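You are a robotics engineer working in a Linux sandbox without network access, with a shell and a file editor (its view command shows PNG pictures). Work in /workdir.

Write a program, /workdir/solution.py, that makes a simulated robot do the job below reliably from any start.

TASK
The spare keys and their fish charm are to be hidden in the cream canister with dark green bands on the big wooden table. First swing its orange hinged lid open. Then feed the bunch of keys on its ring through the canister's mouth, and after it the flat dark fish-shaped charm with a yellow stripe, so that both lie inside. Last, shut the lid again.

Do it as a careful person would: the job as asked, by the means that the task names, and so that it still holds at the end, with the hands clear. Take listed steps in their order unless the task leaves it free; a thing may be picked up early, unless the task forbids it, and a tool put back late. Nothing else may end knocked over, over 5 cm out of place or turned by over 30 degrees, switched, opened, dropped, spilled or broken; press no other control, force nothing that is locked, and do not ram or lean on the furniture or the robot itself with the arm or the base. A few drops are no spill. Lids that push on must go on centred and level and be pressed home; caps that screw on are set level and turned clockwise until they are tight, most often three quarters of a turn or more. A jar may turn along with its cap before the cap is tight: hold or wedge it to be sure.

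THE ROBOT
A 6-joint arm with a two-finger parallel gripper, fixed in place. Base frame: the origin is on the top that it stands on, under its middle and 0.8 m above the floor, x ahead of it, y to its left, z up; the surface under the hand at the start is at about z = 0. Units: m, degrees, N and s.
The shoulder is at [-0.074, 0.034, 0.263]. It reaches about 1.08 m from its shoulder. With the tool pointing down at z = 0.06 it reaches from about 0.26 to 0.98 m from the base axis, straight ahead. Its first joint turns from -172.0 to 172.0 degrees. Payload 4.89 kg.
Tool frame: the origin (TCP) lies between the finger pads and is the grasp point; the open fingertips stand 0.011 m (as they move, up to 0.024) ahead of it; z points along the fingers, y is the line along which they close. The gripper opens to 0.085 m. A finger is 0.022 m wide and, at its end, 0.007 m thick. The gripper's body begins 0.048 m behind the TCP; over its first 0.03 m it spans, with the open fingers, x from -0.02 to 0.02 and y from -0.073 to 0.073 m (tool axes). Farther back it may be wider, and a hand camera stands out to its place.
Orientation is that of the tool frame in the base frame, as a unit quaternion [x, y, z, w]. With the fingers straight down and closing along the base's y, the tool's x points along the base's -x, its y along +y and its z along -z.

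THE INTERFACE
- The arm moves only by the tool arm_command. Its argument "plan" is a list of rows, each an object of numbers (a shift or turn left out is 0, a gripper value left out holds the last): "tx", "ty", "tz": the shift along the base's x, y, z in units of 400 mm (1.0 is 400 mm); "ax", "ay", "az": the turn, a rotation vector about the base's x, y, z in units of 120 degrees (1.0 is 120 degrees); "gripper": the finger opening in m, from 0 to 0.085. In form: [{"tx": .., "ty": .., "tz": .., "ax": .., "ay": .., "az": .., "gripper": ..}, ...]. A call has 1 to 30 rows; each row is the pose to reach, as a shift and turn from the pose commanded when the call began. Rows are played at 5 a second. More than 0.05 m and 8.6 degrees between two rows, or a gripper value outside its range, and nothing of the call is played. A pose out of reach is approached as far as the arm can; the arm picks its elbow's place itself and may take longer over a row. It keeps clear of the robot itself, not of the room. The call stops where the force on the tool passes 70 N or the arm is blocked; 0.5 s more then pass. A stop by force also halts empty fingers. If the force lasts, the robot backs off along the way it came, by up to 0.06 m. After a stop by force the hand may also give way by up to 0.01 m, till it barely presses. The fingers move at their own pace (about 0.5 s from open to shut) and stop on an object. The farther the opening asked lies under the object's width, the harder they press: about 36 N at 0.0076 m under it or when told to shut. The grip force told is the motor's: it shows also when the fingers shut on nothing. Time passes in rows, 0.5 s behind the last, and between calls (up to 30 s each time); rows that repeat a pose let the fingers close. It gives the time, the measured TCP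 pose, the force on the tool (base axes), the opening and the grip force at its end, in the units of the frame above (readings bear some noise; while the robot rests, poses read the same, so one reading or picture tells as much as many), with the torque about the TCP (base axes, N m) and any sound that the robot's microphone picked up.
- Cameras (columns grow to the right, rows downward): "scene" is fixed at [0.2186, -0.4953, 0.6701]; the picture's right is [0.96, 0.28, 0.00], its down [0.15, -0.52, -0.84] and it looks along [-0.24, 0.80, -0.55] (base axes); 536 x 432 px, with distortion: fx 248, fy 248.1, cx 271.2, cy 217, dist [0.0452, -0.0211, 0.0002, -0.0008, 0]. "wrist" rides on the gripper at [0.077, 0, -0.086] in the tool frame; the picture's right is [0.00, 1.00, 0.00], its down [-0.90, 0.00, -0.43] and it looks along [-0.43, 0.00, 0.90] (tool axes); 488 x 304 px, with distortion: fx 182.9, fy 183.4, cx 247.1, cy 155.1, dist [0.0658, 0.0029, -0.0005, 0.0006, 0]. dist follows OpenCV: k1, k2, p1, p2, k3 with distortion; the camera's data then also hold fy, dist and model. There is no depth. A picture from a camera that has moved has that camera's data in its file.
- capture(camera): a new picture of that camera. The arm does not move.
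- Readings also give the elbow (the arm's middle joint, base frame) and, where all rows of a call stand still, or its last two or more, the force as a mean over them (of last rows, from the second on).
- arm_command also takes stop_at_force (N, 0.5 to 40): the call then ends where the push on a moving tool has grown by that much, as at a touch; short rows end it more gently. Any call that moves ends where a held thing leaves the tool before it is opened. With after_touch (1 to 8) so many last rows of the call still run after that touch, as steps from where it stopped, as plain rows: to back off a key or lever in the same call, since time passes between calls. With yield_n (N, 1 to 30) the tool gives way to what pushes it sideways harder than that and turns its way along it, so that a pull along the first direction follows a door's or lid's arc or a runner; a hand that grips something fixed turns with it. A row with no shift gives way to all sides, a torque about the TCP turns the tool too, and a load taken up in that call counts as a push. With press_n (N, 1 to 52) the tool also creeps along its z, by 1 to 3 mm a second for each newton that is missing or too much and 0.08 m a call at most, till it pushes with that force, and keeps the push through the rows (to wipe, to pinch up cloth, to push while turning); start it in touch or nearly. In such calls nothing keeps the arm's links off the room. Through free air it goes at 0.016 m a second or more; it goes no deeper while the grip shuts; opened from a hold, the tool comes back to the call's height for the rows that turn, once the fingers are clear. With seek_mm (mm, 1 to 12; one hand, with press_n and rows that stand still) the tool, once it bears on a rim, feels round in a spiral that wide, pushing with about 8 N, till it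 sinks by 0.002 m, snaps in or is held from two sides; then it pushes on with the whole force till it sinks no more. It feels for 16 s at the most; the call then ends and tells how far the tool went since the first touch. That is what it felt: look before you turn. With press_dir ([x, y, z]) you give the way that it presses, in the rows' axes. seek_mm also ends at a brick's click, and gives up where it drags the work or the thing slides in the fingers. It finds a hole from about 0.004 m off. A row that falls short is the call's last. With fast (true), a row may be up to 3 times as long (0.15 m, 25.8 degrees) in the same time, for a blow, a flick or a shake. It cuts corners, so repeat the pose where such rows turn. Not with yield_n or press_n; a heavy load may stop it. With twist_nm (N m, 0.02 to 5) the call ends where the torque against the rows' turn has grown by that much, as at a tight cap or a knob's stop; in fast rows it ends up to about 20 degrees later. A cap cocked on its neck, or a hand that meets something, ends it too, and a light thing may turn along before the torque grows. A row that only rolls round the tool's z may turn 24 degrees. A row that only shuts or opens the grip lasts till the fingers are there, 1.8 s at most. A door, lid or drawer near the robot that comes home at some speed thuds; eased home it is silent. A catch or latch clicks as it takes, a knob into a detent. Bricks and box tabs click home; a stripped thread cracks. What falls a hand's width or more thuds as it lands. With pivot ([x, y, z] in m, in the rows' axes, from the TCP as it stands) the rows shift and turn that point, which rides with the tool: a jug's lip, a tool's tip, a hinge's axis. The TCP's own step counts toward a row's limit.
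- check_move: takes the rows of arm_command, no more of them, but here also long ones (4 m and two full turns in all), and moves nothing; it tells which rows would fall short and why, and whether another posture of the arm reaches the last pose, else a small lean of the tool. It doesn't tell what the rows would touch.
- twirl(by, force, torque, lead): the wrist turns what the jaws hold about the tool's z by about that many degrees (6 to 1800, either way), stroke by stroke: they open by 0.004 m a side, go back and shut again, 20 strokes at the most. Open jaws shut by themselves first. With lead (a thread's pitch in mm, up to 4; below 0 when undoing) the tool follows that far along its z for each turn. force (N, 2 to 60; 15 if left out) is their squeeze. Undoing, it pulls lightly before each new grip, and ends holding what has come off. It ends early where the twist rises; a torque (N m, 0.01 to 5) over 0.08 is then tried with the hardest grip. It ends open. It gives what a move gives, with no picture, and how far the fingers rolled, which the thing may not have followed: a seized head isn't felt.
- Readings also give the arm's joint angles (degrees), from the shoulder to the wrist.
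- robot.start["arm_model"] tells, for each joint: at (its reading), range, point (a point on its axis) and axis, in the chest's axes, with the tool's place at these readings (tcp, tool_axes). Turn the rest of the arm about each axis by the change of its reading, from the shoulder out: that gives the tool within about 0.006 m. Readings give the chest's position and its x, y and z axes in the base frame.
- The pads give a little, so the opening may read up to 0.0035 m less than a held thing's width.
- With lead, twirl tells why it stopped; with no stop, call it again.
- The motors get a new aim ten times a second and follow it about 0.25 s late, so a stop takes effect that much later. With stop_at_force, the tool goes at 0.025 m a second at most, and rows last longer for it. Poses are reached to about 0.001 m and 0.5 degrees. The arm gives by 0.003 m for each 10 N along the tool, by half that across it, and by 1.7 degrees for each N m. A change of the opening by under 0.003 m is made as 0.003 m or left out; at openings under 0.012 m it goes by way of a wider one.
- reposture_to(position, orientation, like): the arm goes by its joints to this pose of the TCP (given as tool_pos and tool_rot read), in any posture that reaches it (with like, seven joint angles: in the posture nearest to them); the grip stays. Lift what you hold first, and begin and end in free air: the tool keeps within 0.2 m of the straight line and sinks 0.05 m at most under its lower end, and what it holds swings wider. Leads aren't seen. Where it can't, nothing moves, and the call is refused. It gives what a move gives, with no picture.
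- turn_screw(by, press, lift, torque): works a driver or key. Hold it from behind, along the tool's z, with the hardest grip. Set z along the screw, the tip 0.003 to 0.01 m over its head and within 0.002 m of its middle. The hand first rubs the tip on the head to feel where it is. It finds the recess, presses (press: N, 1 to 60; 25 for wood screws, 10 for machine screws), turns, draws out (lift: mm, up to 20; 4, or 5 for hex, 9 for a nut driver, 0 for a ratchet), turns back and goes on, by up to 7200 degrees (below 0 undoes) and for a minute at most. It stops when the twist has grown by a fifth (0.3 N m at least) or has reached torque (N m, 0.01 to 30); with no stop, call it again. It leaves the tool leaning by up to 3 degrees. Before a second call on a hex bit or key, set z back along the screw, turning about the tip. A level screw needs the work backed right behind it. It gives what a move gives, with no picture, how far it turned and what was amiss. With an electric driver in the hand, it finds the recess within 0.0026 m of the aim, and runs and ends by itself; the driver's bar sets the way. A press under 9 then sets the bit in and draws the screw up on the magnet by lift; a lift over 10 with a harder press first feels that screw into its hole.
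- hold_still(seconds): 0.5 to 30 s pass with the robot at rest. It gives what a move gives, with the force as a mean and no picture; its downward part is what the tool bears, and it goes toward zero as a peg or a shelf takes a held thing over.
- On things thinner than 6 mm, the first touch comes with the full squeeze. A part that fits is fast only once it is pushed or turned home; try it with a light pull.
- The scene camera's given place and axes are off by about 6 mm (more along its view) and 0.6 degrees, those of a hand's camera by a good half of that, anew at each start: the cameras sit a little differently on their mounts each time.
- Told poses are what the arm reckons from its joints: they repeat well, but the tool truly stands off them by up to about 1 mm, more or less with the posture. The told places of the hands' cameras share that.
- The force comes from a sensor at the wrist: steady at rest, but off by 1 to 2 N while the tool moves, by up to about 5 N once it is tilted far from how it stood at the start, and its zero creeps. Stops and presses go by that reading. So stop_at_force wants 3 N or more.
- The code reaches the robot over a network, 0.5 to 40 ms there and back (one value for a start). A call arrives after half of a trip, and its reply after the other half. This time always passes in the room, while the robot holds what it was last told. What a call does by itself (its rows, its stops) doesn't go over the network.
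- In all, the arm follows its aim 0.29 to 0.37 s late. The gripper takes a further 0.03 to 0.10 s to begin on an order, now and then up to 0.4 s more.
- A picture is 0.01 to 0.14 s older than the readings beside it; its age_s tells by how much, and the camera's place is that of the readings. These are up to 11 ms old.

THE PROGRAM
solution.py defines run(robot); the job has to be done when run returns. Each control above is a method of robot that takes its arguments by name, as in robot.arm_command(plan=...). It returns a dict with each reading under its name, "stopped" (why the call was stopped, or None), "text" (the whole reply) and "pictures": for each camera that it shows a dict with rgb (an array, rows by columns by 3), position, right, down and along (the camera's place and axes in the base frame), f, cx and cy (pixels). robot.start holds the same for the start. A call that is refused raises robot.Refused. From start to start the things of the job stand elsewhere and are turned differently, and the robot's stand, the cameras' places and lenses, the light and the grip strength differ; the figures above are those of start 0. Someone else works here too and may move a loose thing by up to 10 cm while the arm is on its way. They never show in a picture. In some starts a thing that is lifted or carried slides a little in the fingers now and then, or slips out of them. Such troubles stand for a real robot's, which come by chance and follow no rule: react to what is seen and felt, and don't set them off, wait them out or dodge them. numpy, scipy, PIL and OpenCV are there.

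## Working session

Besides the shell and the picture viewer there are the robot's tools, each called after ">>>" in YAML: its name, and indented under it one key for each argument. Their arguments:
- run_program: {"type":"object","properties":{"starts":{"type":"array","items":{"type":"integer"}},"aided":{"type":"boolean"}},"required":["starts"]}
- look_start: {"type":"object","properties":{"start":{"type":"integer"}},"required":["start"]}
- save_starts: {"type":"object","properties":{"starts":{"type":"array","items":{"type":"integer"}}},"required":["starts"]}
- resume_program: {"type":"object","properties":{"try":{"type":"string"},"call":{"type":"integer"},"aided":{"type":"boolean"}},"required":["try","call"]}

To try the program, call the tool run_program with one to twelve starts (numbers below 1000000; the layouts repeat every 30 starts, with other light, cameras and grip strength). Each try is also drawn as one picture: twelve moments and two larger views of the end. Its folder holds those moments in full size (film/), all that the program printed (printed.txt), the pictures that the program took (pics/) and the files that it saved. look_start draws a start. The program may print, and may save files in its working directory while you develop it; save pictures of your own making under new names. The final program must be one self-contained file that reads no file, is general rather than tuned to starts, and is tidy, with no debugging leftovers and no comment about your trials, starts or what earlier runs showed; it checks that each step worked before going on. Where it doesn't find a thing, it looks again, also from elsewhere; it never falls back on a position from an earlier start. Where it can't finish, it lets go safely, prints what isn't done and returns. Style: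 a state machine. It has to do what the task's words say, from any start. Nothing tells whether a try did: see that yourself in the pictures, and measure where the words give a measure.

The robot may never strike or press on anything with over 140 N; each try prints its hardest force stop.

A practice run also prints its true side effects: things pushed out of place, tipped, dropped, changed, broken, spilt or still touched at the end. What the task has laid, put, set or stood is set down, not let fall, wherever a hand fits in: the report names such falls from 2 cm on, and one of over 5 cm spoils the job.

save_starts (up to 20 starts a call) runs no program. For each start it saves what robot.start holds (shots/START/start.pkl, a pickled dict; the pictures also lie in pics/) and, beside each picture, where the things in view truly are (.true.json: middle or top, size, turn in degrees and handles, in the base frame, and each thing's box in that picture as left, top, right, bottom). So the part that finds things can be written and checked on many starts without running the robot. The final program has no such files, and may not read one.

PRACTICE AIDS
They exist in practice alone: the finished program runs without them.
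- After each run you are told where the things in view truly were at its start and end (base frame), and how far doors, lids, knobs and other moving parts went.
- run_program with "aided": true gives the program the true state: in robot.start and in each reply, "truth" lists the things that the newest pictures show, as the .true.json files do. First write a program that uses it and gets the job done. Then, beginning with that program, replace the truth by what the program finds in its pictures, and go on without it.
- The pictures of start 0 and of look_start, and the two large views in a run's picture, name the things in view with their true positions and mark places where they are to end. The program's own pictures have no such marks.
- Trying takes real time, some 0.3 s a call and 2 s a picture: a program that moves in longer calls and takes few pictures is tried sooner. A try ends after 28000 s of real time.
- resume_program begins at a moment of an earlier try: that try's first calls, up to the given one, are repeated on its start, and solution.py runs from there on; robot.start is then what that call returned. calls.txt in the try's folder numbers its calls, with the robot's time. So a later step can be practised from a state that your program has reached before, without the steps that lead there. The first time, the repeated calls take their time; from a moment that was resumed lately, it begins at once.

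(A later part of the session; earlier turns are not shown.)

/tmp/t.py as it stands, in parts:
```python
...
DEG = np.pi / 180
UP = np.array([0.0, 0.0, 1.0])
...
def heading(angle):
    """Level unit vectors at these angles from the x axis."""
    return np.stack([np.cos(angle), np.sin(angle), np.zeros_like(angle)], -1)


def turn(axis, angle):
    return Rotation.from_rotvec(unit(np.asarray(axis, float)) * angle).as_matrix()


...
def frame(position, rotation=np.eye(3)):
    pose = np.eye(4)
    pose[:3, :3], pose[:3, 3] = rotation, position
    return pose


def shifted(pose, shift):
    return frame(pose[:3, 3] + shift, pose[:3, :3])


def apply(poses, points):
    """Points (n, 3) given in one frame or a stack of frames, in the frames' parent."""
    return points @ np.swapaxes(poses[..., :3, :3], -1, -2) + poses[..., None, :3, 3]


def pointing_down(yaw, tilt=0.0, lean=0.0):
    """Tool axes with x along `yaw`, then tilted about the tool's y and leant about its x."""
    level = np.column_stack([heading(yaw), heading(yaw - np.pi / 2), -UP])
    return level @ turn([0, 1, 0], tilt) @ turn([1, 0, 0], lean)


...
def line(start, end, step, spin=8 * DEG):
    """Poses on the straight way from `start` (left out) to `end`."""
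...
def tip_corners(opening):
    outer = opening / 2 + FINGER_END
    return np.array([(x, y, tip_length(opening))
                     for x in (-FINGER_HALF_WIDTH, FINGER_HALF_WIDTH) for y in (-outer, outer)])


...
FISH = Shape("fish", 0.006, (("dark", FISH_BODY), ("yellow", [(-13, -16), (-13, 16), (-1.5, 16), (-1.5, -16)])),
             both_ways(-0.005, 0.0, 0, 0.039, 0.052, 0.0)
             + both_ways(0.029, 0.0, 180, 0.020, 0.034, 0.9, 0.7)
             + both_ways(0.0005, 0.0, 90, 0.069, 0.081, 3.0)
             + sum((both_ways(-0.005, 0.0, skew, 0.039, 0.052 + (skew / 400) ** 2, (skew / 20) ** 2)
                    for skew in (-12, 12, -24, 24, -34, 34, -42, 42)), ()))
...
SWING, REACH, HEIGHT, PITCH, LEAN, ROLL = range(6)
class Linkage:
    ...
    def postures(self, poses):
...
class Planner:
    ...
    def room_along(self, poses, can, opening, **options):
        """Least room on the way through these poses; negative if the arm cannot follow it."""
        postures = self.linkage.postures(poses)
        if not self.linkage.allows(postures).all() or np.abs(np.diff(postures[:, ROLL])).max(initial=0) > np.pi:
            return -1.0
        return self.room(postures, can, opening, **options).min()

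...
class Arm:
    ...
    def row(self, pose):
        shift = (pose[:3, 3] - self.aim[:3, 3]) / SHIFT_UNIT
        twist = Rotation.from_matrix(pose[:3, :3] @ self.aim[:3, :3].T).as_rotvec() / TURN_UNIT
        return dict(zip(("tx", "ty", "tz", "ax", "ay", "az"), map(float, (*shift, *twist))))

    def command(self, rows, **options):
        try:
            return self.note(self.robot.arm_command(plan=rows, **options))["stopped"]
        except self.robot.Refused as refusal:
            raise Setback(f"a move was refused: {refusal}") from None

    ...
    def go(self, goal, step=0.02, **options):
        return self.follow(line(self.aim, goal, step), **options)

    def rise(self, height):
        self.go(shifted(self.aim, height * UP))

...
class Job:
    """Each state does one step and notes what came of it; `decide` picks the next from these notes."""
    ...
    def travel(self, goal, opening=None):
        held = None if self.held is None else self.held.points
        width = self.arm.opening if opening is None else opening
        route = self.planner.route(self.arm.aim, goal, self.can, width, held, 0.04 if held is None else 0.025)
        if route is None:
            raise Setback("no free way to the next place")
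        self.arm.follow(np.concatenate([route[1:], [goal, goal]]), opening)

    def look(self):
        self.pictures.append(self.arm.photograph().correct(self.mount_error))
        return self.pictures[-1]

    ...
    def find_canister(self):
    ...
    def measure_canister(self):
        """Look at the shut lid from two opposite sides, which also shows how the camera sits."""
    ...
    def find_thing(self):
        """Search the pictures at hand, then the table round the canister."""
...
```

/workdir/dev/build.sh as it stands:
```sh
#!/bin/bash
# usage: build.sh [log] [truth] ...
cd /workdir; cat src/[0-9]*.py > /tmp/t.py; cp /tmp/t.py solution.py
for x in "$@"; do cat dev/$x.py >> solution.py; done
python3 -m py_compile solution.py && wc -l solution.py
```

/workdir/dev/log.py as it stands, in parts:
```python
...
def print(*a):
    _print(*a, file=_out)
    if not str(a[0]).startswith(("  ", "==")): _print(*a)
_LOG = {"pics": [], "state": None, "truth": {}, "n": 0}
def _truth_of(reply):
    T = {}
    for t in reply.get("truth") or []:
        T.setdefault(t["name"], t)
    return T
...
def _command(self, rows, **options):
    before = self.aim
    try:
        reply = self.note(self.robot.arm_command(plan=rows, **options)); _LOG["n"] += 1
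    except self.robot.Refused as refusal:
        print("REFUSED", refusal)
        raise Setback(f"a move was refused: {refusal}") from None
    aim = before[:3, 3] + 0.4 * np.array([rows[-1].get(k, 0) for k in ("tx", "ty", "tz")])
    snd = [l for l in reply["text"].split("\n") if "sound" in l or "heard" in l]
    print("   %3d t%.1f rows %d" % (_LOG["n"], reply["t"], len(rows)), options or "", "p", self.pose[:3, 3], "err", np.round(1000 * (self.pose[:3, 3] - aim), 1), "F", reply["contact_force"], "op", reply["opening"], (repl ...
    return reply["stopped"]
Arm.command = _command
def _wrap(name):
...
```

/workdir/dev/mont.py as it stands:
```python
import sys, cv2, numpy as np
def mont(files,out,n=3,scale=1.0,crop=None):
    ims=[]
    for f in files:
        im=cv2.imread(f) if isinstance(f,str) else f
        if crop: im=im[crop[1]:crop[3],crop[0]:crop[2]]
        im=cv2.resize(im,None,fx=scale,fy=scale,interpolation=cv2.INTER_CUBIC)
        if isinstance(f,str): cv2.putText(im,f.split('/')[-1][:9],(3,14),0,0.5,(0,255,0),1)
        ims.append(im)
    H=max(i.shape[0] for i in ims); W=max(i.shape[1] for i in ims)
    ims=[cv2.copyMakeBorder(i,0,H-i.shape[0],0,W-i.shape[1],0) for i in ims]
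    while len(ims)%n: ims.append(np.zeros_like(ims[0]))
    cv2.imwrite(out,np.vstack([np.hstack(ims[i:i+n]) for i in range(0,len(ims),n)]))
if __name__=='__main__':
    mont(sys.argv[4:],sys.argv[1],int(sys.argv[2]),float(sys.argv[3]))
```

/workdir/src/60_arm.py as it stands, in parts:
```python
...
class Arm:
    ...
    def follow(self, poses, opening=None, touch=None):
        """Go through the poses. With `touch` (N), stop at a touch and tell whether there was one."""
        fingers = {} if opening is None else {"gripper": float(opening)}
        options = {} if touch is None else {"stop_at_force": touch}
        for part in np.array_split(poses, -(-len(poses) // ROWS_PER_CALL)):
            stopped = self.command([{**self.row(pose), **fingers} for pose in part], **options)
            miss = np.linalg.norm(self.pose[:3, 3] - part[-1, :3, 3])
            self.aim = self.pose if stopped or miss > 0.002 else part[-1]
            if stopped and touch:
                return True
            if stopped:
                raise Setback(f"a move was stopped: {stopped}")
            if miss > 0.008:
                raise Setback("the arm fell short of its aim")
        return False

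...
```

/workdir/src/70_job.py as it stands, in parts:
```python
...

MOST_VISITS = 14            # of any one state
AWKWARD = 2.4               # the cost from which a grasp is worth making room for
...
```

>>> run_program:
  starts: [1,2,5,16,27,20]
  aided: true

```text
start 1: the program ran to its end; ended at 148 s after 69 calls; force stops 0; side effects: none; picture: runs/016_start1/film.png
truly, at the start (base frame, m): tea canister lid middle [0.468, -0.526, 0.134], turned to -0.0 degrees (shut 0.0, open 110.0); bunch of keys middle [0.267, -0.448, 0.003], turned -4.0 degrees; tea canister middle [0.469, -0.525, 0.065], turned -57.0 degrees; fish magnet middle [0.596, -0.667, 0.003], turned 135.0 degrees
truly, at the end (base frame, m): tea canister lid middle [0.468, -0.526, 0.134], turned to -0.0 degrees (shut 0.0, open 110.0); tea canister middle [0.469, -0.525, 0.065], turned -57.0 degrees; cork middle [0.396, -0.354, 0.015], turned 135.0 degrees; walnut middle [0.525, -0.313, 0.016], turned 78.0 degrees; shelled walnut middle [0.662, -0.421, 0.006], turned 135.0 degrees; walnut middle [0.495, -0.282, 0.016], turned 128.0 degrees; walnut middle [0.557, -0.282, 0.016], turned -55.0 degrees; walnut middle [0.527, -0.251, 0.015], turned -32.0 degrees; brass pestle middle [0.739, -0.272, 0.075], turned 135.0 degrees; steel catch bowl middle [0.799, -0.502, 0.023], turned 59.0 degrees; pomegranate middle [0.395, -0.142, 0.034], turned -156.0 degrees; ripe tomato middle [0.851, -0.639, 0.023], turned 119.0 degrees; brass mortar middle [0.707, -0.156, 0.031], turned 135.0 degrees
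truly, parts that move: tea canister lid turns from 0 (shut) to 110 (open) degrees: -0 at the start, -0 to 106 on the way, -0 at the end

start 2: the program ran to its end; ended at 248 s after 149 calls; force stops 0; side effects: fish magnet is still touched; picture: runs/016_start2/film.png
truly, at the start (base frame, m): tea canister lid middle [0.589, 0.546, 0.134], turned to -0.0 degrees (shut 0.0, open 110.0); bunch of keys middle [0.46, 0.502, 0.003], turned 18.0 degrees; tea canister middle [0.589, 0.545, 0.065], turned -152.0 degrees; fish magnet middle [0.702, 0.632, 0.003], turned -135.0 degrees
truly, at the end (base frame, m): tea canister lid middle [0.623, 0.482, 0.183], turned to 106.4 degrees (shut 0.0, open 110.0); bunch of keys middle [0.584, 0.539, 0.007], turned 56.0 degrees; tea canister middle [0.589, 0.544, 0.065], turned -152.0 degrees; fish magnet middle [0.578, 0.553, 0.19], turned 137.0 degrees; cork middle [0.389, 0.431, 0.015], turned -135.0 degrees; walnut middle [0.348, 0.561, 0.016], turned 168.0 degrees; walnut middle [0.318, 0.53, 0.016], turned -142.0 degrees; walnut middle [0.317, 0.593, 0.016], turned 35.0 degrees; steel catch bowl middle [0.537, 0.834, 0.023], turned 149.0 degrees; walnut middle [0.287, 0.563, 0.015], turned 58.0 degrees; brass pestle middle [0.308, 0.774, 0.075], turned -135.0 degrees; ripe tomato middle [0.626, 0.935, 0.024], turned -176.0 degrees
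truly, parts that move: tea canister lid turns from 0 (shut) to 110 (open) degrees: -0 at the start, -0 to 106.4 on the way, 106.4 at the end
The keys slipped out of the fingers.
PICK: a move was stopped: stopped in row 5: the held thing left the tool; the commanded pose is now the measured one
FEED: the fish caught on the rim
FEED: the fish caught on the rim
FEED: the fish caught on the rim
FEED: the fish caught on the rim
FEED: the fish caught on the rim
FEED: the fish caught on the rim
FEED: the fish caught on the rim
FEED: the fish caught on the rim
FEED: the fish caught on the rim
FEED: the fish caught on the rim
FEED: the fish caught on the rim
FEED: the fish caught on the rim
FEED: the fish caught on the rim
Not done: FEED

start 5: the program ran to its end; ended at 194 s after 91 calls; force stops 0; side effects: none; picture: runs/016_start5/film.png
truly, at the start (base frame, m): tea canister lid middle [0.025, 0.729, 0.134], turned to -0.0 degrees (shut 0.0, open 110.0); bunch of keys middle [0.087, 0.525, 0.003], turned 169.0 degrees; tea canister middle [0.025, 0.73, 0.065], turned -16.0 degrees; fish magnet middle [0.0, 0.943, 0.003], turned -90.0 degrees
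truly, at the end (base frame, m): tea canister lid middle [0.043, 0.677, 0.134], turned to -0.0 degrees (shut 0.0, open 110.0); cork middle [-0.08, 0.58, 0.015], turned -90.0 degrees; walnut middle [-0.2, 0.643, 0.016], turned -147.0 degrees; walnut middle [-0.2, 0.6, 0.016], turned -97.0 degrees; shelled walnut middle [-0.22, 0.78, 0.006], turned -90.0 degrees; shelled walnut middle [-0.22, 0.816, 0.006], turned -90.0 degrees; walnut middle [-0.245, 0.644, 0.016], turned 80.0 degrees; shelled walnut middle [-0.256, 0.78, 0.006], turned -90.0 degrees; walnut middle [-0.245, 0.601, 0.015], turned 103.0 degrees; shelled walnut middle [-0.256, 0.816, 0.006], turned -90.0 degrees; shelled walnut middle [-0.292, 0.78, 0.006], turned -90.0 degrees; shelled walnut middle [-0.292, 0.816, 0.006], turned -90.0 degrees
truly, parts that move: tea canister lid turns from 0 (shut) to 110 (open) degrees: -0 at the start, -0 to 106 on the way, -0 at the end

start 16: the program ran to its end; ended at 151 s after 76 calls; force stops 0; side effects: none; picture: runs/016_start16/film.png
truly, at the start (base frame, m): tea canister lid middle [0.118, 0.878, 0.134], turned to -0.0 degrees (shut 0.0, open 110.0); bunch of keys middle [0.108, 0.682, 0.003], turned 74.0 degrees; tea canister middle [0.117, 0.879, 0.065], turned 63.0 degrees; fish magnet middle [0.05, 0.993, 0.003], turned -90.0 degrees; cork middle [-0.03, 0.63, 0.015], turned -90.0 degrees
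truly, at the end (base frame, m): bunch of keys middle [0.036, 0.862, 0.007], turned 87.0 degrees; tea canister middle [0.039, 0.861, 0.065], turned 56.0 degrees; fish magnet middle [0.05, 0.993, 0.003], turned -90.0 degrees; steel catch bowl middle [-0.21, 1.02, 0.023], turned -166.0 degrees; cork middle [-0.03, 0.63, 0.015], turned -90.0 degrees; ripe tomato middle [-0.218, 1.153, 0.024], turned -131.0 degrees
truly, parts that move: tea canister lid turns from 0 (shut) to 110 (open) degrees: -0 at the start, -0 to 105.6 on the way, 105.6 at the end
PICK: there is no room to take the fish
PICK: there is no room to take the fish
PICK: there is no room to take the fish
PICK: there is no room to take the fish
PICK: there is no room to take the fish
PICK: there is no room to take the fish
PICK: there is no room to take the fish
PICK: there is no room to take the fish
PICK: there is no room to take the fish
PICK: there is no room to take the fish
PICK: there is no room to take the fish
PICK: there is no room to take the fish
PICK: there is no room to take the fish
Not done: PICK

start 27: the program ran to its end; ended at 356 s after 148 calls; force stops 0; side effects: none; picture: runs/016_start27/film.png
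truly, at the start (base frame, m): tea canister lid middle [0.113, 0.873, 0.134], turned to -0.0 degrees (shut 0.0, open 110.0); bunch of keys middle [0.052, 0.734, 0.003], turned 117.0 degrees; tea canister middle [0.114, 0.873, 0.065], turned -116.0 degrees
truly, at the end (base frame, m): tea canister lid middle [0.135, 0.905, 0.134], turned to -0.0 degrees (shut 0.0, open 110.0); tea canister middle [0.136, 0.904, 0.065], turned -101.0 degrees; cork middle [-0.03, 0.63, 0.015], turned -90.0 degrees
truly, parts that move: tea canister lid turns from 0 (shut) to 110 (open) degrees: -0 at the start, -0 to 106.1 on the way, -0 at the end
PICK: the arm fell short of its aim
PICK: the arm fell short of its aim
PICK: the arm fell short of its aim
PICK: the arm fell short of its aim
PICK: the arm fell short of its aim
PICK: the arm fell short of its aim

start 20: the program ran to its end; ended at 157 s after 72 calls; force stops 0; side effects: none; picture: runs/016_start20/film.png
truly, at the start (base frame, m): tea canister lid middle [0.659, 0.098, 0.134], turned to -0.0 degrees (shut 0.0, open 110.0); bunch of keys middle [0.345, 0.046, 0.003], turned 166.0 degrees; tea canister middle [0.659, 0.097, 0.065], turned -169.0 degrees; fish magnet middle [0.843, 0.0, 0.003], turned 180.0 degrees; cork middle [0.48, 0.08, 0.015], turned 180.0 degrees; walnut middle [0.5, 0.2, 0.016], turned 173.0 degrees; walnut middle [0.543, 0.2, 0.016], turned 123.0 degrees; walnut middle [0.5, 0.245, 0.015], turned 13.0 degrees; pomegranate middle [0.33, 0.229, 0.034], turned -111.0 degrees; walnut middle [0.543, 0.245, 0.016], turned -10.0 degrees
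truly, at the end (base frame, m): tea canister lid middle [0.658, 0.098, 0.134], turned to -0.0 degrees (shut 0.0, open 110.0); tea canister middle [0.659, 0.097, 0.065], turned -168.0 degrees; cork middle [0.48, 0.08, 0.015], turned 180.0 degrees; shelled walnut middle [0.68, 0.22, 0.006], turned 180.0 degrees; walnut middle [0.543, 0.2, 0.016], turned 123.0 degrees; shelled walnut middle [0.716, 0.22, 0.006], turned 180.0 degrees; walnut middle [0.5, 0.2, 0.016], turned 173.0 degrees; walnut middle [0.543, 0.245, 0.016], turned -10.0 degrees; walnut middle [0.5, 0.245, 0.015], turned 13.0 degrees; brass pestle middle [0.665, 0.38, 0.075], turned -180.0 degrees; steel catch bowl middle [0.87, 0.26, 0.023], turned 104.0 degrees; pomegranate middle [0.33, 0.229, 0.034], turned -111.0 degrees; ripe tomato middle [1.003, 0.2, 0.023], turned 164.0 degrees
truly, parts that move: tea canister lid turns from 0 (shut) to 110 (open) degrees: -0 at the start, -0 to 105.4 on the way, -0 at the end
```

```bash
cd /workdir; cat > dev/brief.py <<'E'
import sys,re
for run in sys.argv[1:]:
    print('##',run); last=None
    for l in open(f'/workdir/runs/{run}/log.txt'):
        l=l.rstrip()
        if l.startswith('=='): print(l[:75])
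        elif 'pic' in l[:7]:
            m=re.search(r'ster (\[.*?\] \S+)',l)
            if m and m.group(1)!=last: last=m.group(1); print('     pic',l.split()[1],'canister',last)
        elif not l.startswith('  '): print('!!',l[:100])
E
python3 dev/brief.py 016_start5 016_start16 016_start27 | uniq | awk '{k=$1$2$3; if(k!=p||$1!="==")print; p=k}' | head -90
```

```text
## 016_start5
== find_canister  None cpu 0.7
     pic 2 canister [0.025, 0.73, 0.065] -16.0/0
== measure_canister  can 0.0250 0.7300 yaw -106.0 lid -0.0 cpu 0.7
== find_thing keys can 0.0250 0.7300 yaw -106.0 lid -0.0 cpu 1.0
== find_thing fish can 0.0250 0.7300 yaw -106.0 lid -0.0 cpu 1.3
== pick fish can 0.0250 0.7300 yaw -106.0 lid -0.0 cpu 2.7
     pic 10 canister [0.043, 0.678, 0.065] -16.0/0
== set_aside fish can 0.0250 0.7300 yaw -106.0 lid -0.0 cpu 4.1
== lift_lid fish can 0.0250 0.7300 yaw -106.0 lid -0.0 cpu 7.2
== push_lid_open keys can 0.0430 0.6780 yaw -106.0 lid 60.0 cpu 8.6
== check_lid keys can 0.0430 0.6780 yaw -106.0 lid 105.0 cpu 9.1
== pick keys can 0.0430 0.6780 yaw -106.0 lid 106.0 cpu 9.6
== feed keys can 0.0430 0.6780 yaw -106.0 lid 106.0 cpu 10.5
== check_inside keys can 0.0430 0.6780 yaw -106.0 lid 106.0 cpu 10.9
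== pick fish can 0.0430 0.6780 yaw -106.0 lid 106.0 cpu 12.1
== feed fish can 0.0430 0.6780 yaw -106.0 lid 106.0 cpu 14.6
== check_inside fish can 0.0430 0.6780 yaw -106.0 lid 106.0 cpu 15.0
== shut_lid fish can 0.0430 0.6780 yaw -106.0 lid 106.0 cpu 15.1
== check_lid fish can 0.0430 0.6780 yaw -106.0 lid 0.0 cpu 15.6
## 016_start16
== find_canister  None cpu 0.7
     pic 2 canister [0.117, 0.879, 0.065] 63.0/0
== measure_canister  can 0.1170 0.8790 yaw -27.0 lid -0.0 cpu 0.7
== find_thing keys can 0.1170 0.8790 yaw -27.0 lid -0.0 cpu 1.0
== find_thing fish can 0.1170 0.8790 yaw -27.0 lid -0.0 cpu 1.2
== lift_lid fish can 0.1170 0.8790 yaw -27.0 lid -0.0 cpu 1.9
== push_lid_open keys can 0.1170 0.8790 yaw -27.0 lid 60.0 cpu 2.2
== check_lid keys can 0.1170 0.8790 yaw -27.0 lid 105.0 cpu 2.7
     pic 22 canister [0.039, 0.861, 0.065] 56.0/0
== push_lid_open keys can 0.0390 0.8610 yaw -34.0 lid 57.0 cpu 2.9
== check_lid keys can 0.0390 0.8610 yaw -34.0 lid 105.0 cpu 3.6
== pick keys can 0.0390 0.8610 yaw -34.0 lid 105.6 cpu 4.0
== feed keys can 0.0390 0.8610 yaw -34.0 lid 105.6 cpu 4.9
== check_inside keys can 0.0390 0.8610 yaw -34.0 lid 105.6 cpu 5.4
== pick fish can 0.0390 0.8610 yaw -34.0 lid 105.6 cpu 6.5
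!! PICK: there is no room to take the fish
== pick fish can 0.0390 0.8610 yaw -34.0 lid 105.6 cpu 8.8
!! PICK: there is no room to take the fish
== pick fish can 0.0390 0.8610 yaw -34.0 lid 105.6 cpu 11.0
!! PICK: there is no room to take the fish
== pick fish can 0.0390 0.8610 yaw -34.0 lid 105.6 cpu 13.4
!! PICK: there is no room to take the fish
== pick fish can 0.0390 0.8610 yaw -34.0 lid 105.6 cpu 15.6
!! PICK: there is no room to take the fish
== pick fish can 0.0390 0.8610 yaw -34.0 lid 105.6 cpu 17.7
!! PICK: there is no room to take the fish
== pick fish can 0.0390 0.8610 yaw -34.0 lid 105.6 cpu 19.2
!! PICK: there is no room to take the fish
== pick fish can 0.0390 0.8610 yaw -34.0 lid 105.6 cpu 21.0
!! PICK: there is no room to take the fish
== pick fish can 0.0390 0.8610 yaw -34.0 lid 105.6 cpu 22.9
!! PICK: there is no room to take the fish
== pick fish can 0.0390 0.8610 yaw -34.0 lid 105.6 cpu 24.7
!! PICK: there is no room to take the fish
== pick fish can 0.0390 0.8610 yaw -34.0 lid 105.6 cpu 26.6
!! PICK: there is no room to take the fish
== pick fish can 0.0390 0.8610 yaw -34.0 lid 105.6 cpu 28.2
!! PICK: there is no room to take the fish
== pick fish can 0.0390 0.8610 yaw -34.0 lid 105.6 cpu 30.1
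!! PICK: there is no room to take the fish
!! Not done: PICK
## 016_start27
== find_canister  None cpu 0.7
     pic 2 canister [0.114, 0.873, 0.065] -116.0/0
== measure_canister  can 0.1140 0.8730 yaw -206.0 lid -0.0 cpu 0.7
== find_thing keys can 0.1140 0.8730 yaw -206.0 lid -0.0 cpu 1.1
== find_thing fish can 0.1140 0.8730 yaw -206.0 lid -0.0 cpu 1.3
== lift_lid fish can 0.1140 0.8730 yaw -206.0 lid -0.0 cpu 2.3
== push_lid_open keys can 0.1140 0.8730 yaw -206.0 lid 60.0 cpu 2.5
== check_lid keys can 0.1140 0.8730 yaw -206.0 lid 105.0 cpu 3.1
     pic 24 canister [0.115, 0.872, 0.065] -115.0/0
== pick keys can 0.1150 0.8720 yaw -205.0 lid 105.2 cpu 3.5
== feed keys can 0.1150 0.8720 yaw -205.0 lid 105.2 cpu 4.4
== check_inside keys can 0.1150 0.8720 yaw -205.0 lid 105.2 cpu 5.3
== pick fish can 0.1150 0.8720 yaw -205.0 lid 105.2 cpu 5.9
!! PICK: the arm fell short of its aim
== pick fish can 0.1150 0.8720 yaw -205.0 lid 105.2 cpu 7.5
     pic 57 canister [0.114, 0.874, 0.065] -114.0/0
!! PICK: the arm fell short of its aim
== pick fish can 0.1150 0.8720 yaw -205.0 lid 105.2 cpu 9.3
     pic 70 canister [0.114, 0.874, 0.065] -112.0/0
!! PICK: the arm fell short of its aim
== pick fish can 0.1150 0.8720 yaw -205.0 lid 105.2 cpu 10.9
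     pic 81 canister [0.114, 0.874, 0.065] -111.0/0
!! PICK: the arm fell short of its aim
== pick fish can 0.1150 0.8720 yaw -205.0 lid 105.2 cpu 12.5
     pic 94 canister [0.115, 0.874, 0.065] -110.0/0
!! PICK: the arm fell short of its aim
== pick fish can 0.1150 0.8720 yaw -205.0 lid 105.2 cpu 14.1
```

```bash
cd /workdir; c(){ sed -n "$2" runs/$1/log.txt | sed 's/stop_at_force/saf/; s/stopped in row/STOP/' | cut -c1-165; }; echo S5; c 016_start5 '11,16p'; echo S16; c 016_start16 '12,30p'; echo S27;  grep -n "== pick fish" runs/016_start27/log.txt | head -3;  c 016_start27 '58,72p'; grep -n "pic" runs/016_start27/log.txt | tail -8 | cut -c1-200
```

```text
S5
== find_thing fish can 0.0250 0.7300 yaw -106.0 lid -0.0 cpu 1.3
== pick fish can 0.0250 0.7300 yaw -106.0 lid -0.0 cpu 2.7
     8 t21.9 rows 17  p [0.0077 0.8384 0.1867] err [-0.1 -0.2 -0.2] F [0.1, -0.6, -0.1] op 0.0853  
     9 t25.7 rows 16  p [0.0523 0.929  0.1212] err [ 0.2 -0.   0.3] F [0.0, -0.3, 0.1] op 0.0853  
   pic 10 eye [-0.0003  0.9415  0.2236] keys [0.087, 0.525, 0.003] 169.0/0 gnet [0.0, 0.943, 0.003] -90.0/0 ster [0.043, 0.678, 0.065] -16.0/0  lid [0.042, 0.677, 0.
    11 t29.2 rows 12  p [0.0192 0.9407 0.1741] err [-0.8  0.2 -0.2] F [0.9, -0.4, 0.1] op 0.0521  
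S16
== lift_lid fish can 0.1170 0.8790 yaw -27.0 lid -0.0 cpu 1.9
     8 t20.4 rows 13  p [0.2138 0.8189 0.1681] err [ 0.  -0.  -0.1] F [-0.9, 1.4, -0.5] op 0.0399  
   pic 9 eye [0.2219 0.8015 0.282 ] keys [0.108, 0.682, 0.003] 74.0/0 gnet [0.05, 0.993, 0.003] -90.0/0 ster [0.117, 0.879, 0.065] 63.0/0  lid [0.118, 0.878, 0.134] 
    10 t22.9 rows 9 {'saf': 4.0} p [0.186  0.8397 0.1396] err [-0.2 -0.3  0.1] F [-0.1, 1.0, -0.7] op 0.0399  
    11 t24.1 rows 2  p [0.1861 0.8396 0.1396] err [-0.1 -0.4  0.1] F [-0.3, 0.9, -1.2] op 0.0209  
    12 t28.8 rows 20  p [0.12   0.8729 0.2507] err [-0.2 -0.7 -0. ] F [0.8, 0.6, 0.4] op 0.0209  
    13 t30.0 rows 2  p [0.1203 0.8736 0.2507] err [ 0.1 -0.  -0. ] F [-0.2, 0.6, -0.2] op 0.0403  
    14 t31.3 rows 3  p [0.1107 0.8714 0.2949] err [-0.  -0.2  0.3] F [-0.2, 0.3, 0.4] op 0.0407  
== push_lid_open keys can 0.1170 0.8790 yaw -27.0 lid 60.0 cpu 2.2
    15 t35.9 rows 16  p [0.1268 0.8675 0.2739] err [-0.2 -0.5 -0.3] F [0.3, 0.8, 0.5] op 0.0  
    16 t39.7 rows 16  p [0.1408 0.8663 0.2497] err [-0.3 -0.4 -0.2] F [0.1, 0.5, -0.5] op 0.0  
    17 t41.0 rows 3  p [0.1409 0.8663 0.2001] err [-0.2 -0.4  0.2] F [0.2, 0.4, 0.1] op 0.0  
    18 t44.6 rows 15 {'saf': 6.0} p [0.1074 0.8838 0.2342] err [ 0.1 -0.2 -0.7] F [0.2, 0.5, 0.0] op 0.0  
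    19 t48.1 rows 14 {'saf': 6.0} p [0.0616 0.9069 0.2418] err [ 0.1 -0.4 -0.5] F [0.1, 1.3, 0.5] op 0.0  
    20 t49.1 rows 2  p [0.0881 0.8931 0.2517] err [-0.2 -0.2 -0.1] F [0.1, 1.0, 0.2] op 0.0  
== check_lid keys can 0.1170 0.8790 yaw -27.0 lid 105.0 cpu 2.7
    21 t53.1 rows 16  p [0.0879 0.8228 0.2554] err [-0.3 -0.5  0.1] F [-0.1, 0.5, -0.1] op 0.0  
   pic 22 eye [0.1338 0.8699 0.3509] keys [0.108, 0.682, 0.003] 74.0/0 gnet [0.05, 0.993, 0.003] -90.0/0 ster [0.039, 0.861, 0.065] 56.0/0  lid [0.017, 0.875, 0.178]
== push_lid_open keys can 0.0390 0.8610 yaw -34.0 lid 57.0 cpu 2.9
S27
54:== pick fish can 0.1150 0.8720 yaw -205.0 lid 105.2 cpu 5.9
67:== pick fish can 0.1150 0.8720 yaw -205.0 lid 105.2 cpu 7.5
81:== pick fish can 0.1150 0.8720 yaw -205.0 lid 105.2 cpu 9.3
    47 t113.1 rows 14  p [0.0629 0.9783 0.1665] err [ 0.5 -0.5 -0.2] F [-0.4, 0.1, 0.6] op 0.0633  
    48 t116.4 rows 13  p [0.0469 0.9939 0.0754] err [ 0.3 -0.4  0.5] F [-0.2, 0.0, 0.9] op 0.0633  
   pic 49 eye [-0.0302  0.9102  0.102 ] keys [0.113, 0.867, 0.007] 93.0/0 gnet [0.05, 0.993, 0.003] -90.0/0 ster [0.115, 0.872, 0.065] -115.0/0  lid [0.178, 0.843, 0
    50 t117.4 rows 1  p [0.0466 0.9939 0.0565] err [-0.  -0.4  0.3] F [-0.3, -0.7, 0.8] op 0.0636  
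    51 t119.5 rows 7 {'saf': 4.0} p [0.047  0.995  0.0356] err [0.4 0.7 5.4] F [-0.5, -0.4, 0.9] op 0.0633  
    52 t124.2 rows 20 {'saf': 4.0} p [0.0474 0.9989 0.0325] err [ 0.8  4.6 16.3] F [-0.6, -0.6, 0.8] op 0.0633  
    53 t125.0 rows 1  p [0.0472 0.9983 0.0327] err [-0.2 -0.6 -1.8] F [-0.5, -0.3, 0.9] op 0.0633  
    54 t126.3 rows 3  p [0.0462 0.9932 0.0624] err [ -1.2  -5.7 -22.1] F [-0.5, -0.2, -0.1] op 0.0636  
PICK: the arm fell short of its aim
== pick fish can 0.1150 0.8720 yaw -205.0 lid 105.2 cpu 7.5
    55 t131.2 rows 14  p [0.0666 0.9704 0.1669] err [-0.1 -0.3  0.7] F [-0.2, 0.5, 0.8] op 0.0633  
    56 t134.5 rows 13  p [0.0774 0.9458 0.1221] err [ 0.4 -0.5  1.2] F [0.4, 0.8, 0.8] op 0.0633  
   pic 57 eye [0.0492 0.992  0.2244] keys [0.112, 0.869, 0.007] 94.0/0 gnet [0.05, 0.993, 0.003] -90.0/0 ster [0.114, 0.874, 0.065] -114.0/0  lid [0.178, 0.846, 0.18
    58 t139.2 rows 17  p [0.0694 0.9667 0.1673] err [0.1 0.4 0.5] F [-0.4, 0.3, 1.0] op 0.0636  
    59 t143.1 rows 16  p [0.0578 0.9849 0.1688] err [ 0.2 -0.1  0.1] F [-0.3, 0.0, 0.6] op 0.0633  
130:   pic 109 eye [0.0546 1.0031 0.1895] keys [0.115, 0.87, 0.007] 99.0/0 gnet [0.05, 0.993, 0.003] -90.0/0 ster [0.117, 0.876, 0.065] -109.0/0  lid [0.183, 0.853, 0.183] 106.0/None
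137:== pick fish can 0.1150 0.8720 yaw -205.0 lid 105.2 cpu 15.5
141:   pic 118 eye [0.0481 0.992  0.2236] keys [0.118, 0.874, 0.007] 99.0/0 gnet [0.05, 0.993, 0.003] -90.0/0 ster [0.119, 0.88, 0.065] -109.0/0  lid [0.186, 0.857, 0.183] 106.0/None
144:   pic 121 eye [-0.0294  0.9098  0.102 ] keys [0.118, 0.874, 0.007] 99.0/0 gnet [0.05, 0.993, 0.003] -90.0/0 ster [0.119, 0.88, 0.065] -109.0/0  lid [0.186, 0.857, 0.183] 106.0/None
153:   pic 129 eye [0.0299 0.8799 0.262 ] keys [0.133, 0.9, 0.007] 114.0/0 gnet [0.108, 0.87, 0.168] -153.0/25 ster [0.136, 0.904, 0.065] -101.0/0  lid [0.205, 0.891, 0.183] 106.1/None
155:   pic 131 eye [0.0517 0.8909 0.2615] keys [0.133, 0.9, 0.007] 114.0/0 gnet [0.13, 0.9, 0.168] -139.0/25 ster [0.136, 0.904, 0.065] -101.0/0  lid [0.205, 0.891, 0.183] 106.1/None
163:   pic 138 eye [0.1351 0.9028 0.3004] keys [0.134, 0.9, 0.007] 113.0/6 gnet [0.13, 0.9, 0.015] -150.0/3 ster [0.136, 0.904, 0.065] -101.0/0  lid [0.205, 0.891, 0.183] 106.1/None
174:   pic 147 eye [0.1154 0.9074 0.3   ] keys [0.134, 0.9, 0.007] 113.0/6 ster [0.136, 0.904, 0.065] -101.0/0  lid [0.135, 0.905, 0.134] -0.0/None
```

```bash
cd /workdir; c(){ sed -n "$2" runs/$1/log.txt | sed 's/stop_at_force/saf/; s/stopped in row/STOP/' | cut -c1-200; }; n=$(grep -n "slipped" runs/016_start2/log.txt | head -1 | cut -d: -f1); c 016_start2 "$((n-6)),$((n+6))p"; n=$(grep -n "== feed fish" runs/016_start2/log.txt | head -1 | cut -d: -f1); c 016_start2 "$((n-8)),$((n+9))p"
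```

```text
    45 t102.6 rows 1  p [0.4867 0.5105 0.0612] err [-0.2 -0.2  0. ] F [0.6, -0.3, -0.3] op 0.0167  
    46 t104.6 rows 7 {'saf': 4.0} p [0.4868 0.5101 0.0352] err [-0.1 -0.6  0. ] F [1.3, 0.0, 0.2] op 0.0167  
    47 t107.5 rows 15 {'saf': 4.0} p [0.4869 0.5104 0.0263] err [ 0.  -0.3  5.1] F [0.2, 0.2, 0.8] op 0.0167 STOP 12: the force on the tool changed b 
    48 t108.2 rows 1  p [0.4868 0.5102 0.0274] err [-0.1 -0.5  0.4] F [0.4, -0.3, 0.1] op 0.0167  
    49 t109.4 rows 2  p [0.4866 0.5112 0.0273] err [-0.3  0.5  0.3] F [0.4, -0.3, 0.0] op 0.0088  
    50 t110.8 rows 6  p [0.4865 0.511  0.0637] err [ -0.1  -0.2 -13.6] F [0.8, -0.4, -0.4] op 0.0 STOP 5: the held thing left the tool; th 
The keys slipped out of the fingers.
PICK: a move was stopped: STOP 5: the held thing left the tool; the commanded pose is now the measured one
== check_lid keys can 0.5890 0.5440 yaw -241.0 lid 105.5 cpu 10.3
    51 t113.6 rows 11  p [0.6432 0.5789 0.2553] err [0.2 0.3 0. ] F [-0.2, 0.4, -0.1] op 0.0  
   pic 52 eye [0.5791 0.5622 0.3506] keys [0.461, 0.504, 0.003] 20.0/0 gnet [0.504, 0.376, 0.003] -133.0/0 ster [0.589, 0.544, 0.065] -151.0/0  lid [0.623, 0.483, 0.183] 105.5/None
== check_inside keys can 0.5890 0.5440 yaw -241.0 lid 105.5 cpu 10.4
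    53 t115.4 rows 5  p [0.636  0.5712 0.1984] err [0.3 0.2 0.5] F [-0.1, 0.0, 0.0] op 0.0  
    75 t157.9 rows 16  p [0.5079 0.38   0.0731] err [ 0.1 -0.1 -0.4] F [0.2, 0.3, 0.3] op 0.0524  
   pic 76 eye [0.4596 0.3307 0.166 ] keys [0.584, 0.539, 0.007] 57.0/0 gnet [0.504, 0.376, 0.003] -133.0/0 ster [0.589, 0.544, 0.065] -151.0/0  lid [0.623, 0.483, 0.183] 105.5/None
    77 t158.7 rows 1  p [0.508  0.3803 0.0567] err [0.2 0.2 0. ] F [0.4, 0.0, 1.1] op 0.0524  
    78 t160.7 rows 7 {'saf': 4.0} p [0.5077 0.3804 0.0302] err [-0.1  0.3 -0.5] F [0.7, -0.1, 0.5] op 0.0524  
    79 t163.6 rows 14 {'saf': 4.0} p [0.5079 0.3799 0.0216] err [ 0.1 -0.2  4.9] F [0.4, 0.1, 1.0] op 0.0524 STOP 12: the force on the tool changed b 
    80 t164.4 rows 1  p [0.5076 0.3799 0.0236] err [-0.2 -0.2 -0.4] F [-0.1, 0.4, -0.3] op 0.0524  
    81 t165.6 rows 2  p [0.5077 0.3799 0.0238] err [-0.1 -0.2 -0.2] F [0.6, -0.2, 0.3] op 0.0392  
    82 t167.2 rows 5  p [0.5076 0.3799 0.0738] err [-0.1  0.   0. ] F [1.4, 0.7, -0.5] op 0.0392  
== feed fish can 0.5890 0.5440 yaw -241.0 lid 105.5 cpu 16.5
    83 t171.0 rows 14  p [0.5479 0.4456 0.2645] err [-0.3  0.4 -0.1] F [0.2, 0.4, -0.1] op 0.0392  
    84 t174.4 rows 14  p [0.5925 0.5409 0.1786] err [-0.1  0.2 -0.6] F [1.0, 0.0, 0.3] op 0.0392  
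   pic 85 eye [0.5334 0.5917 0.2654] keys [0.584, 0.539, 0.007] 57.0/0 gnet [0.581, 0.551, 0.155] 136.0/10 ster [0.589, 0.544, 0.065] -151.0/0  lid [0.623, 0.483, 0.183] 105.5/None
    86 t175.3 rows 1  p [0.5925 0.5409 0.1786] err [-0.1  0.2 -0.6] F [0.8, 0.3, 0.3] op 0.0392  
    87 t177.0 rows 15 {'saf': 3.0} p [0.5924 0.5407 0.1629] err [-0.2 -0.  43.7] F [0.8, 0.1, 0.0] op 0.0389 STOP 6: the force on the tool changed by 
    88 t177.8 rows 1  p [0.5925 0.5408 0.1796] err [-0.1  0.1  0.4] F [0.8, 0.3, -0.7] op 0.0389  
FEED: the fish caught on the rim
== feed fish can 0.5890 0.5440 yaw -241.0 lid 105.5 cpu 17.1
    89 t179.3 rows 3  p [0.5924 0.5408 0.1793] err [-0.2  0.1  0.1] F [0.8, 0.3, -0.9] op 0.0389  
```

```bash
cd /workdir; python3 - <<'E'
p='dev/log.py'; s=open(p).read()
s=s.replace('''    return reply["stopped"]
''','''    if not reply["stopped"] and np.linalg.norm(self.pose[:3, 3] - aim) > 0.004: print("   SHORT", reply["text"][:330].replace("\\n", " "), reply["joint angles"])
    for k, t in _truth_of(reply).items():
        if k in ("tea canister", "bunch of keys", "fish magnet"):
            old = _LOG.setdefault("live", {}).get(k); _LOG["live"][k] = t
            if old and t["foot_top_z"][0] < 0.002 and old["foot_top_z"][0] < 0.002 and np.linalg.norm(np.subtract(t["centre"], old["centre"])) > 0.004:
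                print("MOVED call", _LOG["n"], "t %.0f" % reply["t"], _LOG["state"], k, old["centre"][:2], old["yaw"], "->", t["centre"][:2], t["yaw"], "tool", before[:3, 3].round(2), self.pose[:3, 3].round(2))
    return reply["stopped"]
''')
open(p,'w').write(s)
E
cat > dev/exp1.py <<'E'

def _drag(self):
    a = self.arm; thing = self.lying[FISH]; P = self.planner
    best = None
    goal = np.array([-0.08, -0.06, 0])
    for sl, az, roll in itertools.product(range(0, 51, 10), range(0, 360, 20), range(0, 360, 30)):
        axes = turn(heading(az * DEG), sl * DEG) @ pointing_down(roll * DEG)
        c = tip_corners(0.0) @ axes.T
        low = c[c[:, 2] < c[:, 2].min() + 0.0005].mean(0)
        pose = frame(apply(thing.pose, np.array([[-0.002, 0, 0.003]]))[0] - low, axes)
        path = np.array([shifted(pose, 0.04 * UP), pose, shifted(pose, goal / 2), shifted(pose, goal)])
        room = P.room_along(path, self.can, 0.0)
        cost = (sl / 30) ** 2 + 5 * max(0, 1 - room / 0.025) ** 2 + 0.1 * abs(P.linkage.postures(pose)[ROLL])
        if room > 0.008 and (best is None or cost < best[0]): best = cost, path, sl, az, roll, room
    print("drag", best[0], best[2:]); path = best[1]
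    self.travel(path[0], 0.0); self.look()
    a.go(shifted(path[1], 0.006 * UP), 0.005, touch=4); a.go(shifted(path[1], -0.005 * UP), 0.001, touch=3)
    start = a.pose
    rows = [a.row(p) for p in line(start, shifted(start, goal), 0.008)]
    a.command(rows, press_n=3, press_dir=[0, 0, -1]); a.aim = a.pose
    a.rise(0.04); p = self.look(); print("fish", p.truth["fish magnet"], goal)
    raise SystemExit
def run(robot):
    j = Job(robot); j.find_canister(); j.measure_canister(); j.target = FISH; j.find_thing()
    try: _drag(j)
    except SystemExit: pass
E
dev/build.sh log truth exp1; python3 dev/mont.py /tmp/m.png 4 0.8 $(ls runs/016_start16/film/*.png | head -8); ls runs/016_start16/film
```

```text
1222 solution.py
00_0s.png
01_16s.png
02_29s.png
03_41s.png
04_53s.png
05_66s.png
06_78s.png
07_94s.png
08_108s.png
09_122s.png
10_140s.png
11_151s.png
```

>>> run_program:
  starts: [27]
  aided: true

```text
start 27: the program ran to its end; ended at 33 s after 15 calls; force stops 0; side effects: none; picture: runs/017_start27/film.png
truly, at the start (base frame, m): tea canister lid middle [0.113, 0.873, 0.134], turned to -0.0 degrees (shut 0.0, open 110.0); bunch of keys middle [0.052, 0.734, 0.003], turned 117.0 degrees; tea canister middle [0.114, 0.873, 0.065], turned -116.0 degrees
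truly, at the end (base frame, m): tea canister lid middle [0.113, 0.873, 0.134], turned to -0.0 degrees (shut 0.0, open 110.0); bunch of keys middle [0.052, 0.734, 0.003], turned 117.0 degrees; tea canister middle [0.114, 0.873, 0.065], turned -116.0 degrees; fish magnet middle [0.02, 0.973, 0.003], turned -89.0 degrees; steel catch bowl middle [-0.21, 1.02, 0.023], turned -166.0 degrees; walnut middle [-0.15, 0.693, 0.016], turned -147.0 degrees; walnut middle [-0.195, 0.693, 0.016], turned 80.0 degrees; cork middle [-0.03, 0.63, 0.015], turned -90.0 degrees; walnut middle [-0.195, 0.65, 0.015], turned 103.0 degrees; plum middle [-0.13, 1.351, 0.018], turned 101.0 degrees; plum middle [-0.178, 1.349, 0.018], turned -88.0 degrees
truly, parts that move: tea canister lid turns from 0 (shut) to 110 (open) degrees: -0 at the start, -0 to -0 on the way, -0 at the end
drag 2.2773744920219468 (30, 320, 270, np.float64(0.012421778601585245))
MOVED call 13 t 32 find_thing fish magnet [0.05, 0.993] -90.0 -> [0.02, 0.973] -89.0 tool [0.05 1.   0.03] [-0.03  0.94  0.03]
fish {'name': 'fish magnet', 'centre': [0.02, 0.973, 0.003], 'size': [0.069, 0.039, 0.006], 'yaw': -89.0, 'tilt': 0, 'foot_top_z': [0.0, 0.006]} [-0.08 -0.06  0.  ]
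```

```bash
cd /workdir; tail -12 runs/017_start27/log.txt | cut -c1-220
```

```text
== find_thing fish can 0.1140 0.8730 yaw -206.0 lid -0.0 cpu 0.9
drag 2.2773744920219468 (30, 320, 270, np.float64(0.012421778601585245))
     8 t21.1 rows 13  p [0.1107 0.9259 0.1866] err [ 0.3 -0.   0.2] F [-0.1, 0.0, 0.7] op 0.0  
     9 t24.4 rows 13  p [0.0478 0.995  0.0738] err [-0.3 -0.4  0.3] F [-0.4, -0.3, 1.2] op 0.0  
   pic 10 eye [0.0236 0.8909 0.1191] keys [0.052, 0.734, 0.003] 117.0/0 gnet [0.05, 0.993, 0.003] -90.0/0 ster [0.114, 0.873, 0.065] -116.0/0  lid [0.113, 0.873, 0.134] -0.0/None
    11 t26.5 rows 7 {'stop_at_force': 4} p [0.0479 0.9949 0.0393] err [-0.2 -0.5 -0.2] F [-0.4, 0.0, 0.9] op 0.0  
    12 t29.0 rows 11 {'stop_at_force': 3} p [0.048  0.9951 0.033 ] err [-0.1 -0.3  4.5] F [-0.3, -0.1, 2.1] op 0.0 stopped in row 10: the force on the tool changed b 
    13 t32.3 rows 13 {'press_n': 3, 'press_dir': [0, 0, -1]} p [-0.0319  0.9356  0.0303] err [ 0.1  0.5 -2.7] F [-0.4, 0.1, 0.9] op 0.0  
MOVED call 13 t 32 find_thing fish magnet [0.05, 0.993] -90.0 -> [0.02, 0.973] -89.0 tool [0.05 1.   0.03] [-0.03  0.94  0.03]
    14 t33.4 rows 2  p [-0.0321  0.9352  0.07  ] err [-0.2 -0.4 -0.3] F [-0.4, -0.2, 0.5] op 0.0  
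   pic 15 eye [-0.0564  0.8309  0.1154] keys [0.052, 0.734, 0.003] 117.0/0 gnet [0.02, 0.973, 0.003] -89.0/0 ster [0.114, 0.873, 0.065] -116.0/0  lid [0.113, 0.873, 0.134] -0.0/None
fish {'name': 'fish magnet', 'centre': [0.02, 0.973, 0.003], 'size': [0.069, 0.039, 0.006], 'yaw': -89.0, 'tilt': 0, 'foot_top_z': [0.0, 0.006]} [-0.08 -0.06  0.  ]
```

```bash
cd /workdir; sed -i 's/^MOST_VISITS = 14 /MOST_VISITS = 6 /' src/70_job.py; dev/build.sh log truth
```

```text
1196 solution.py
```

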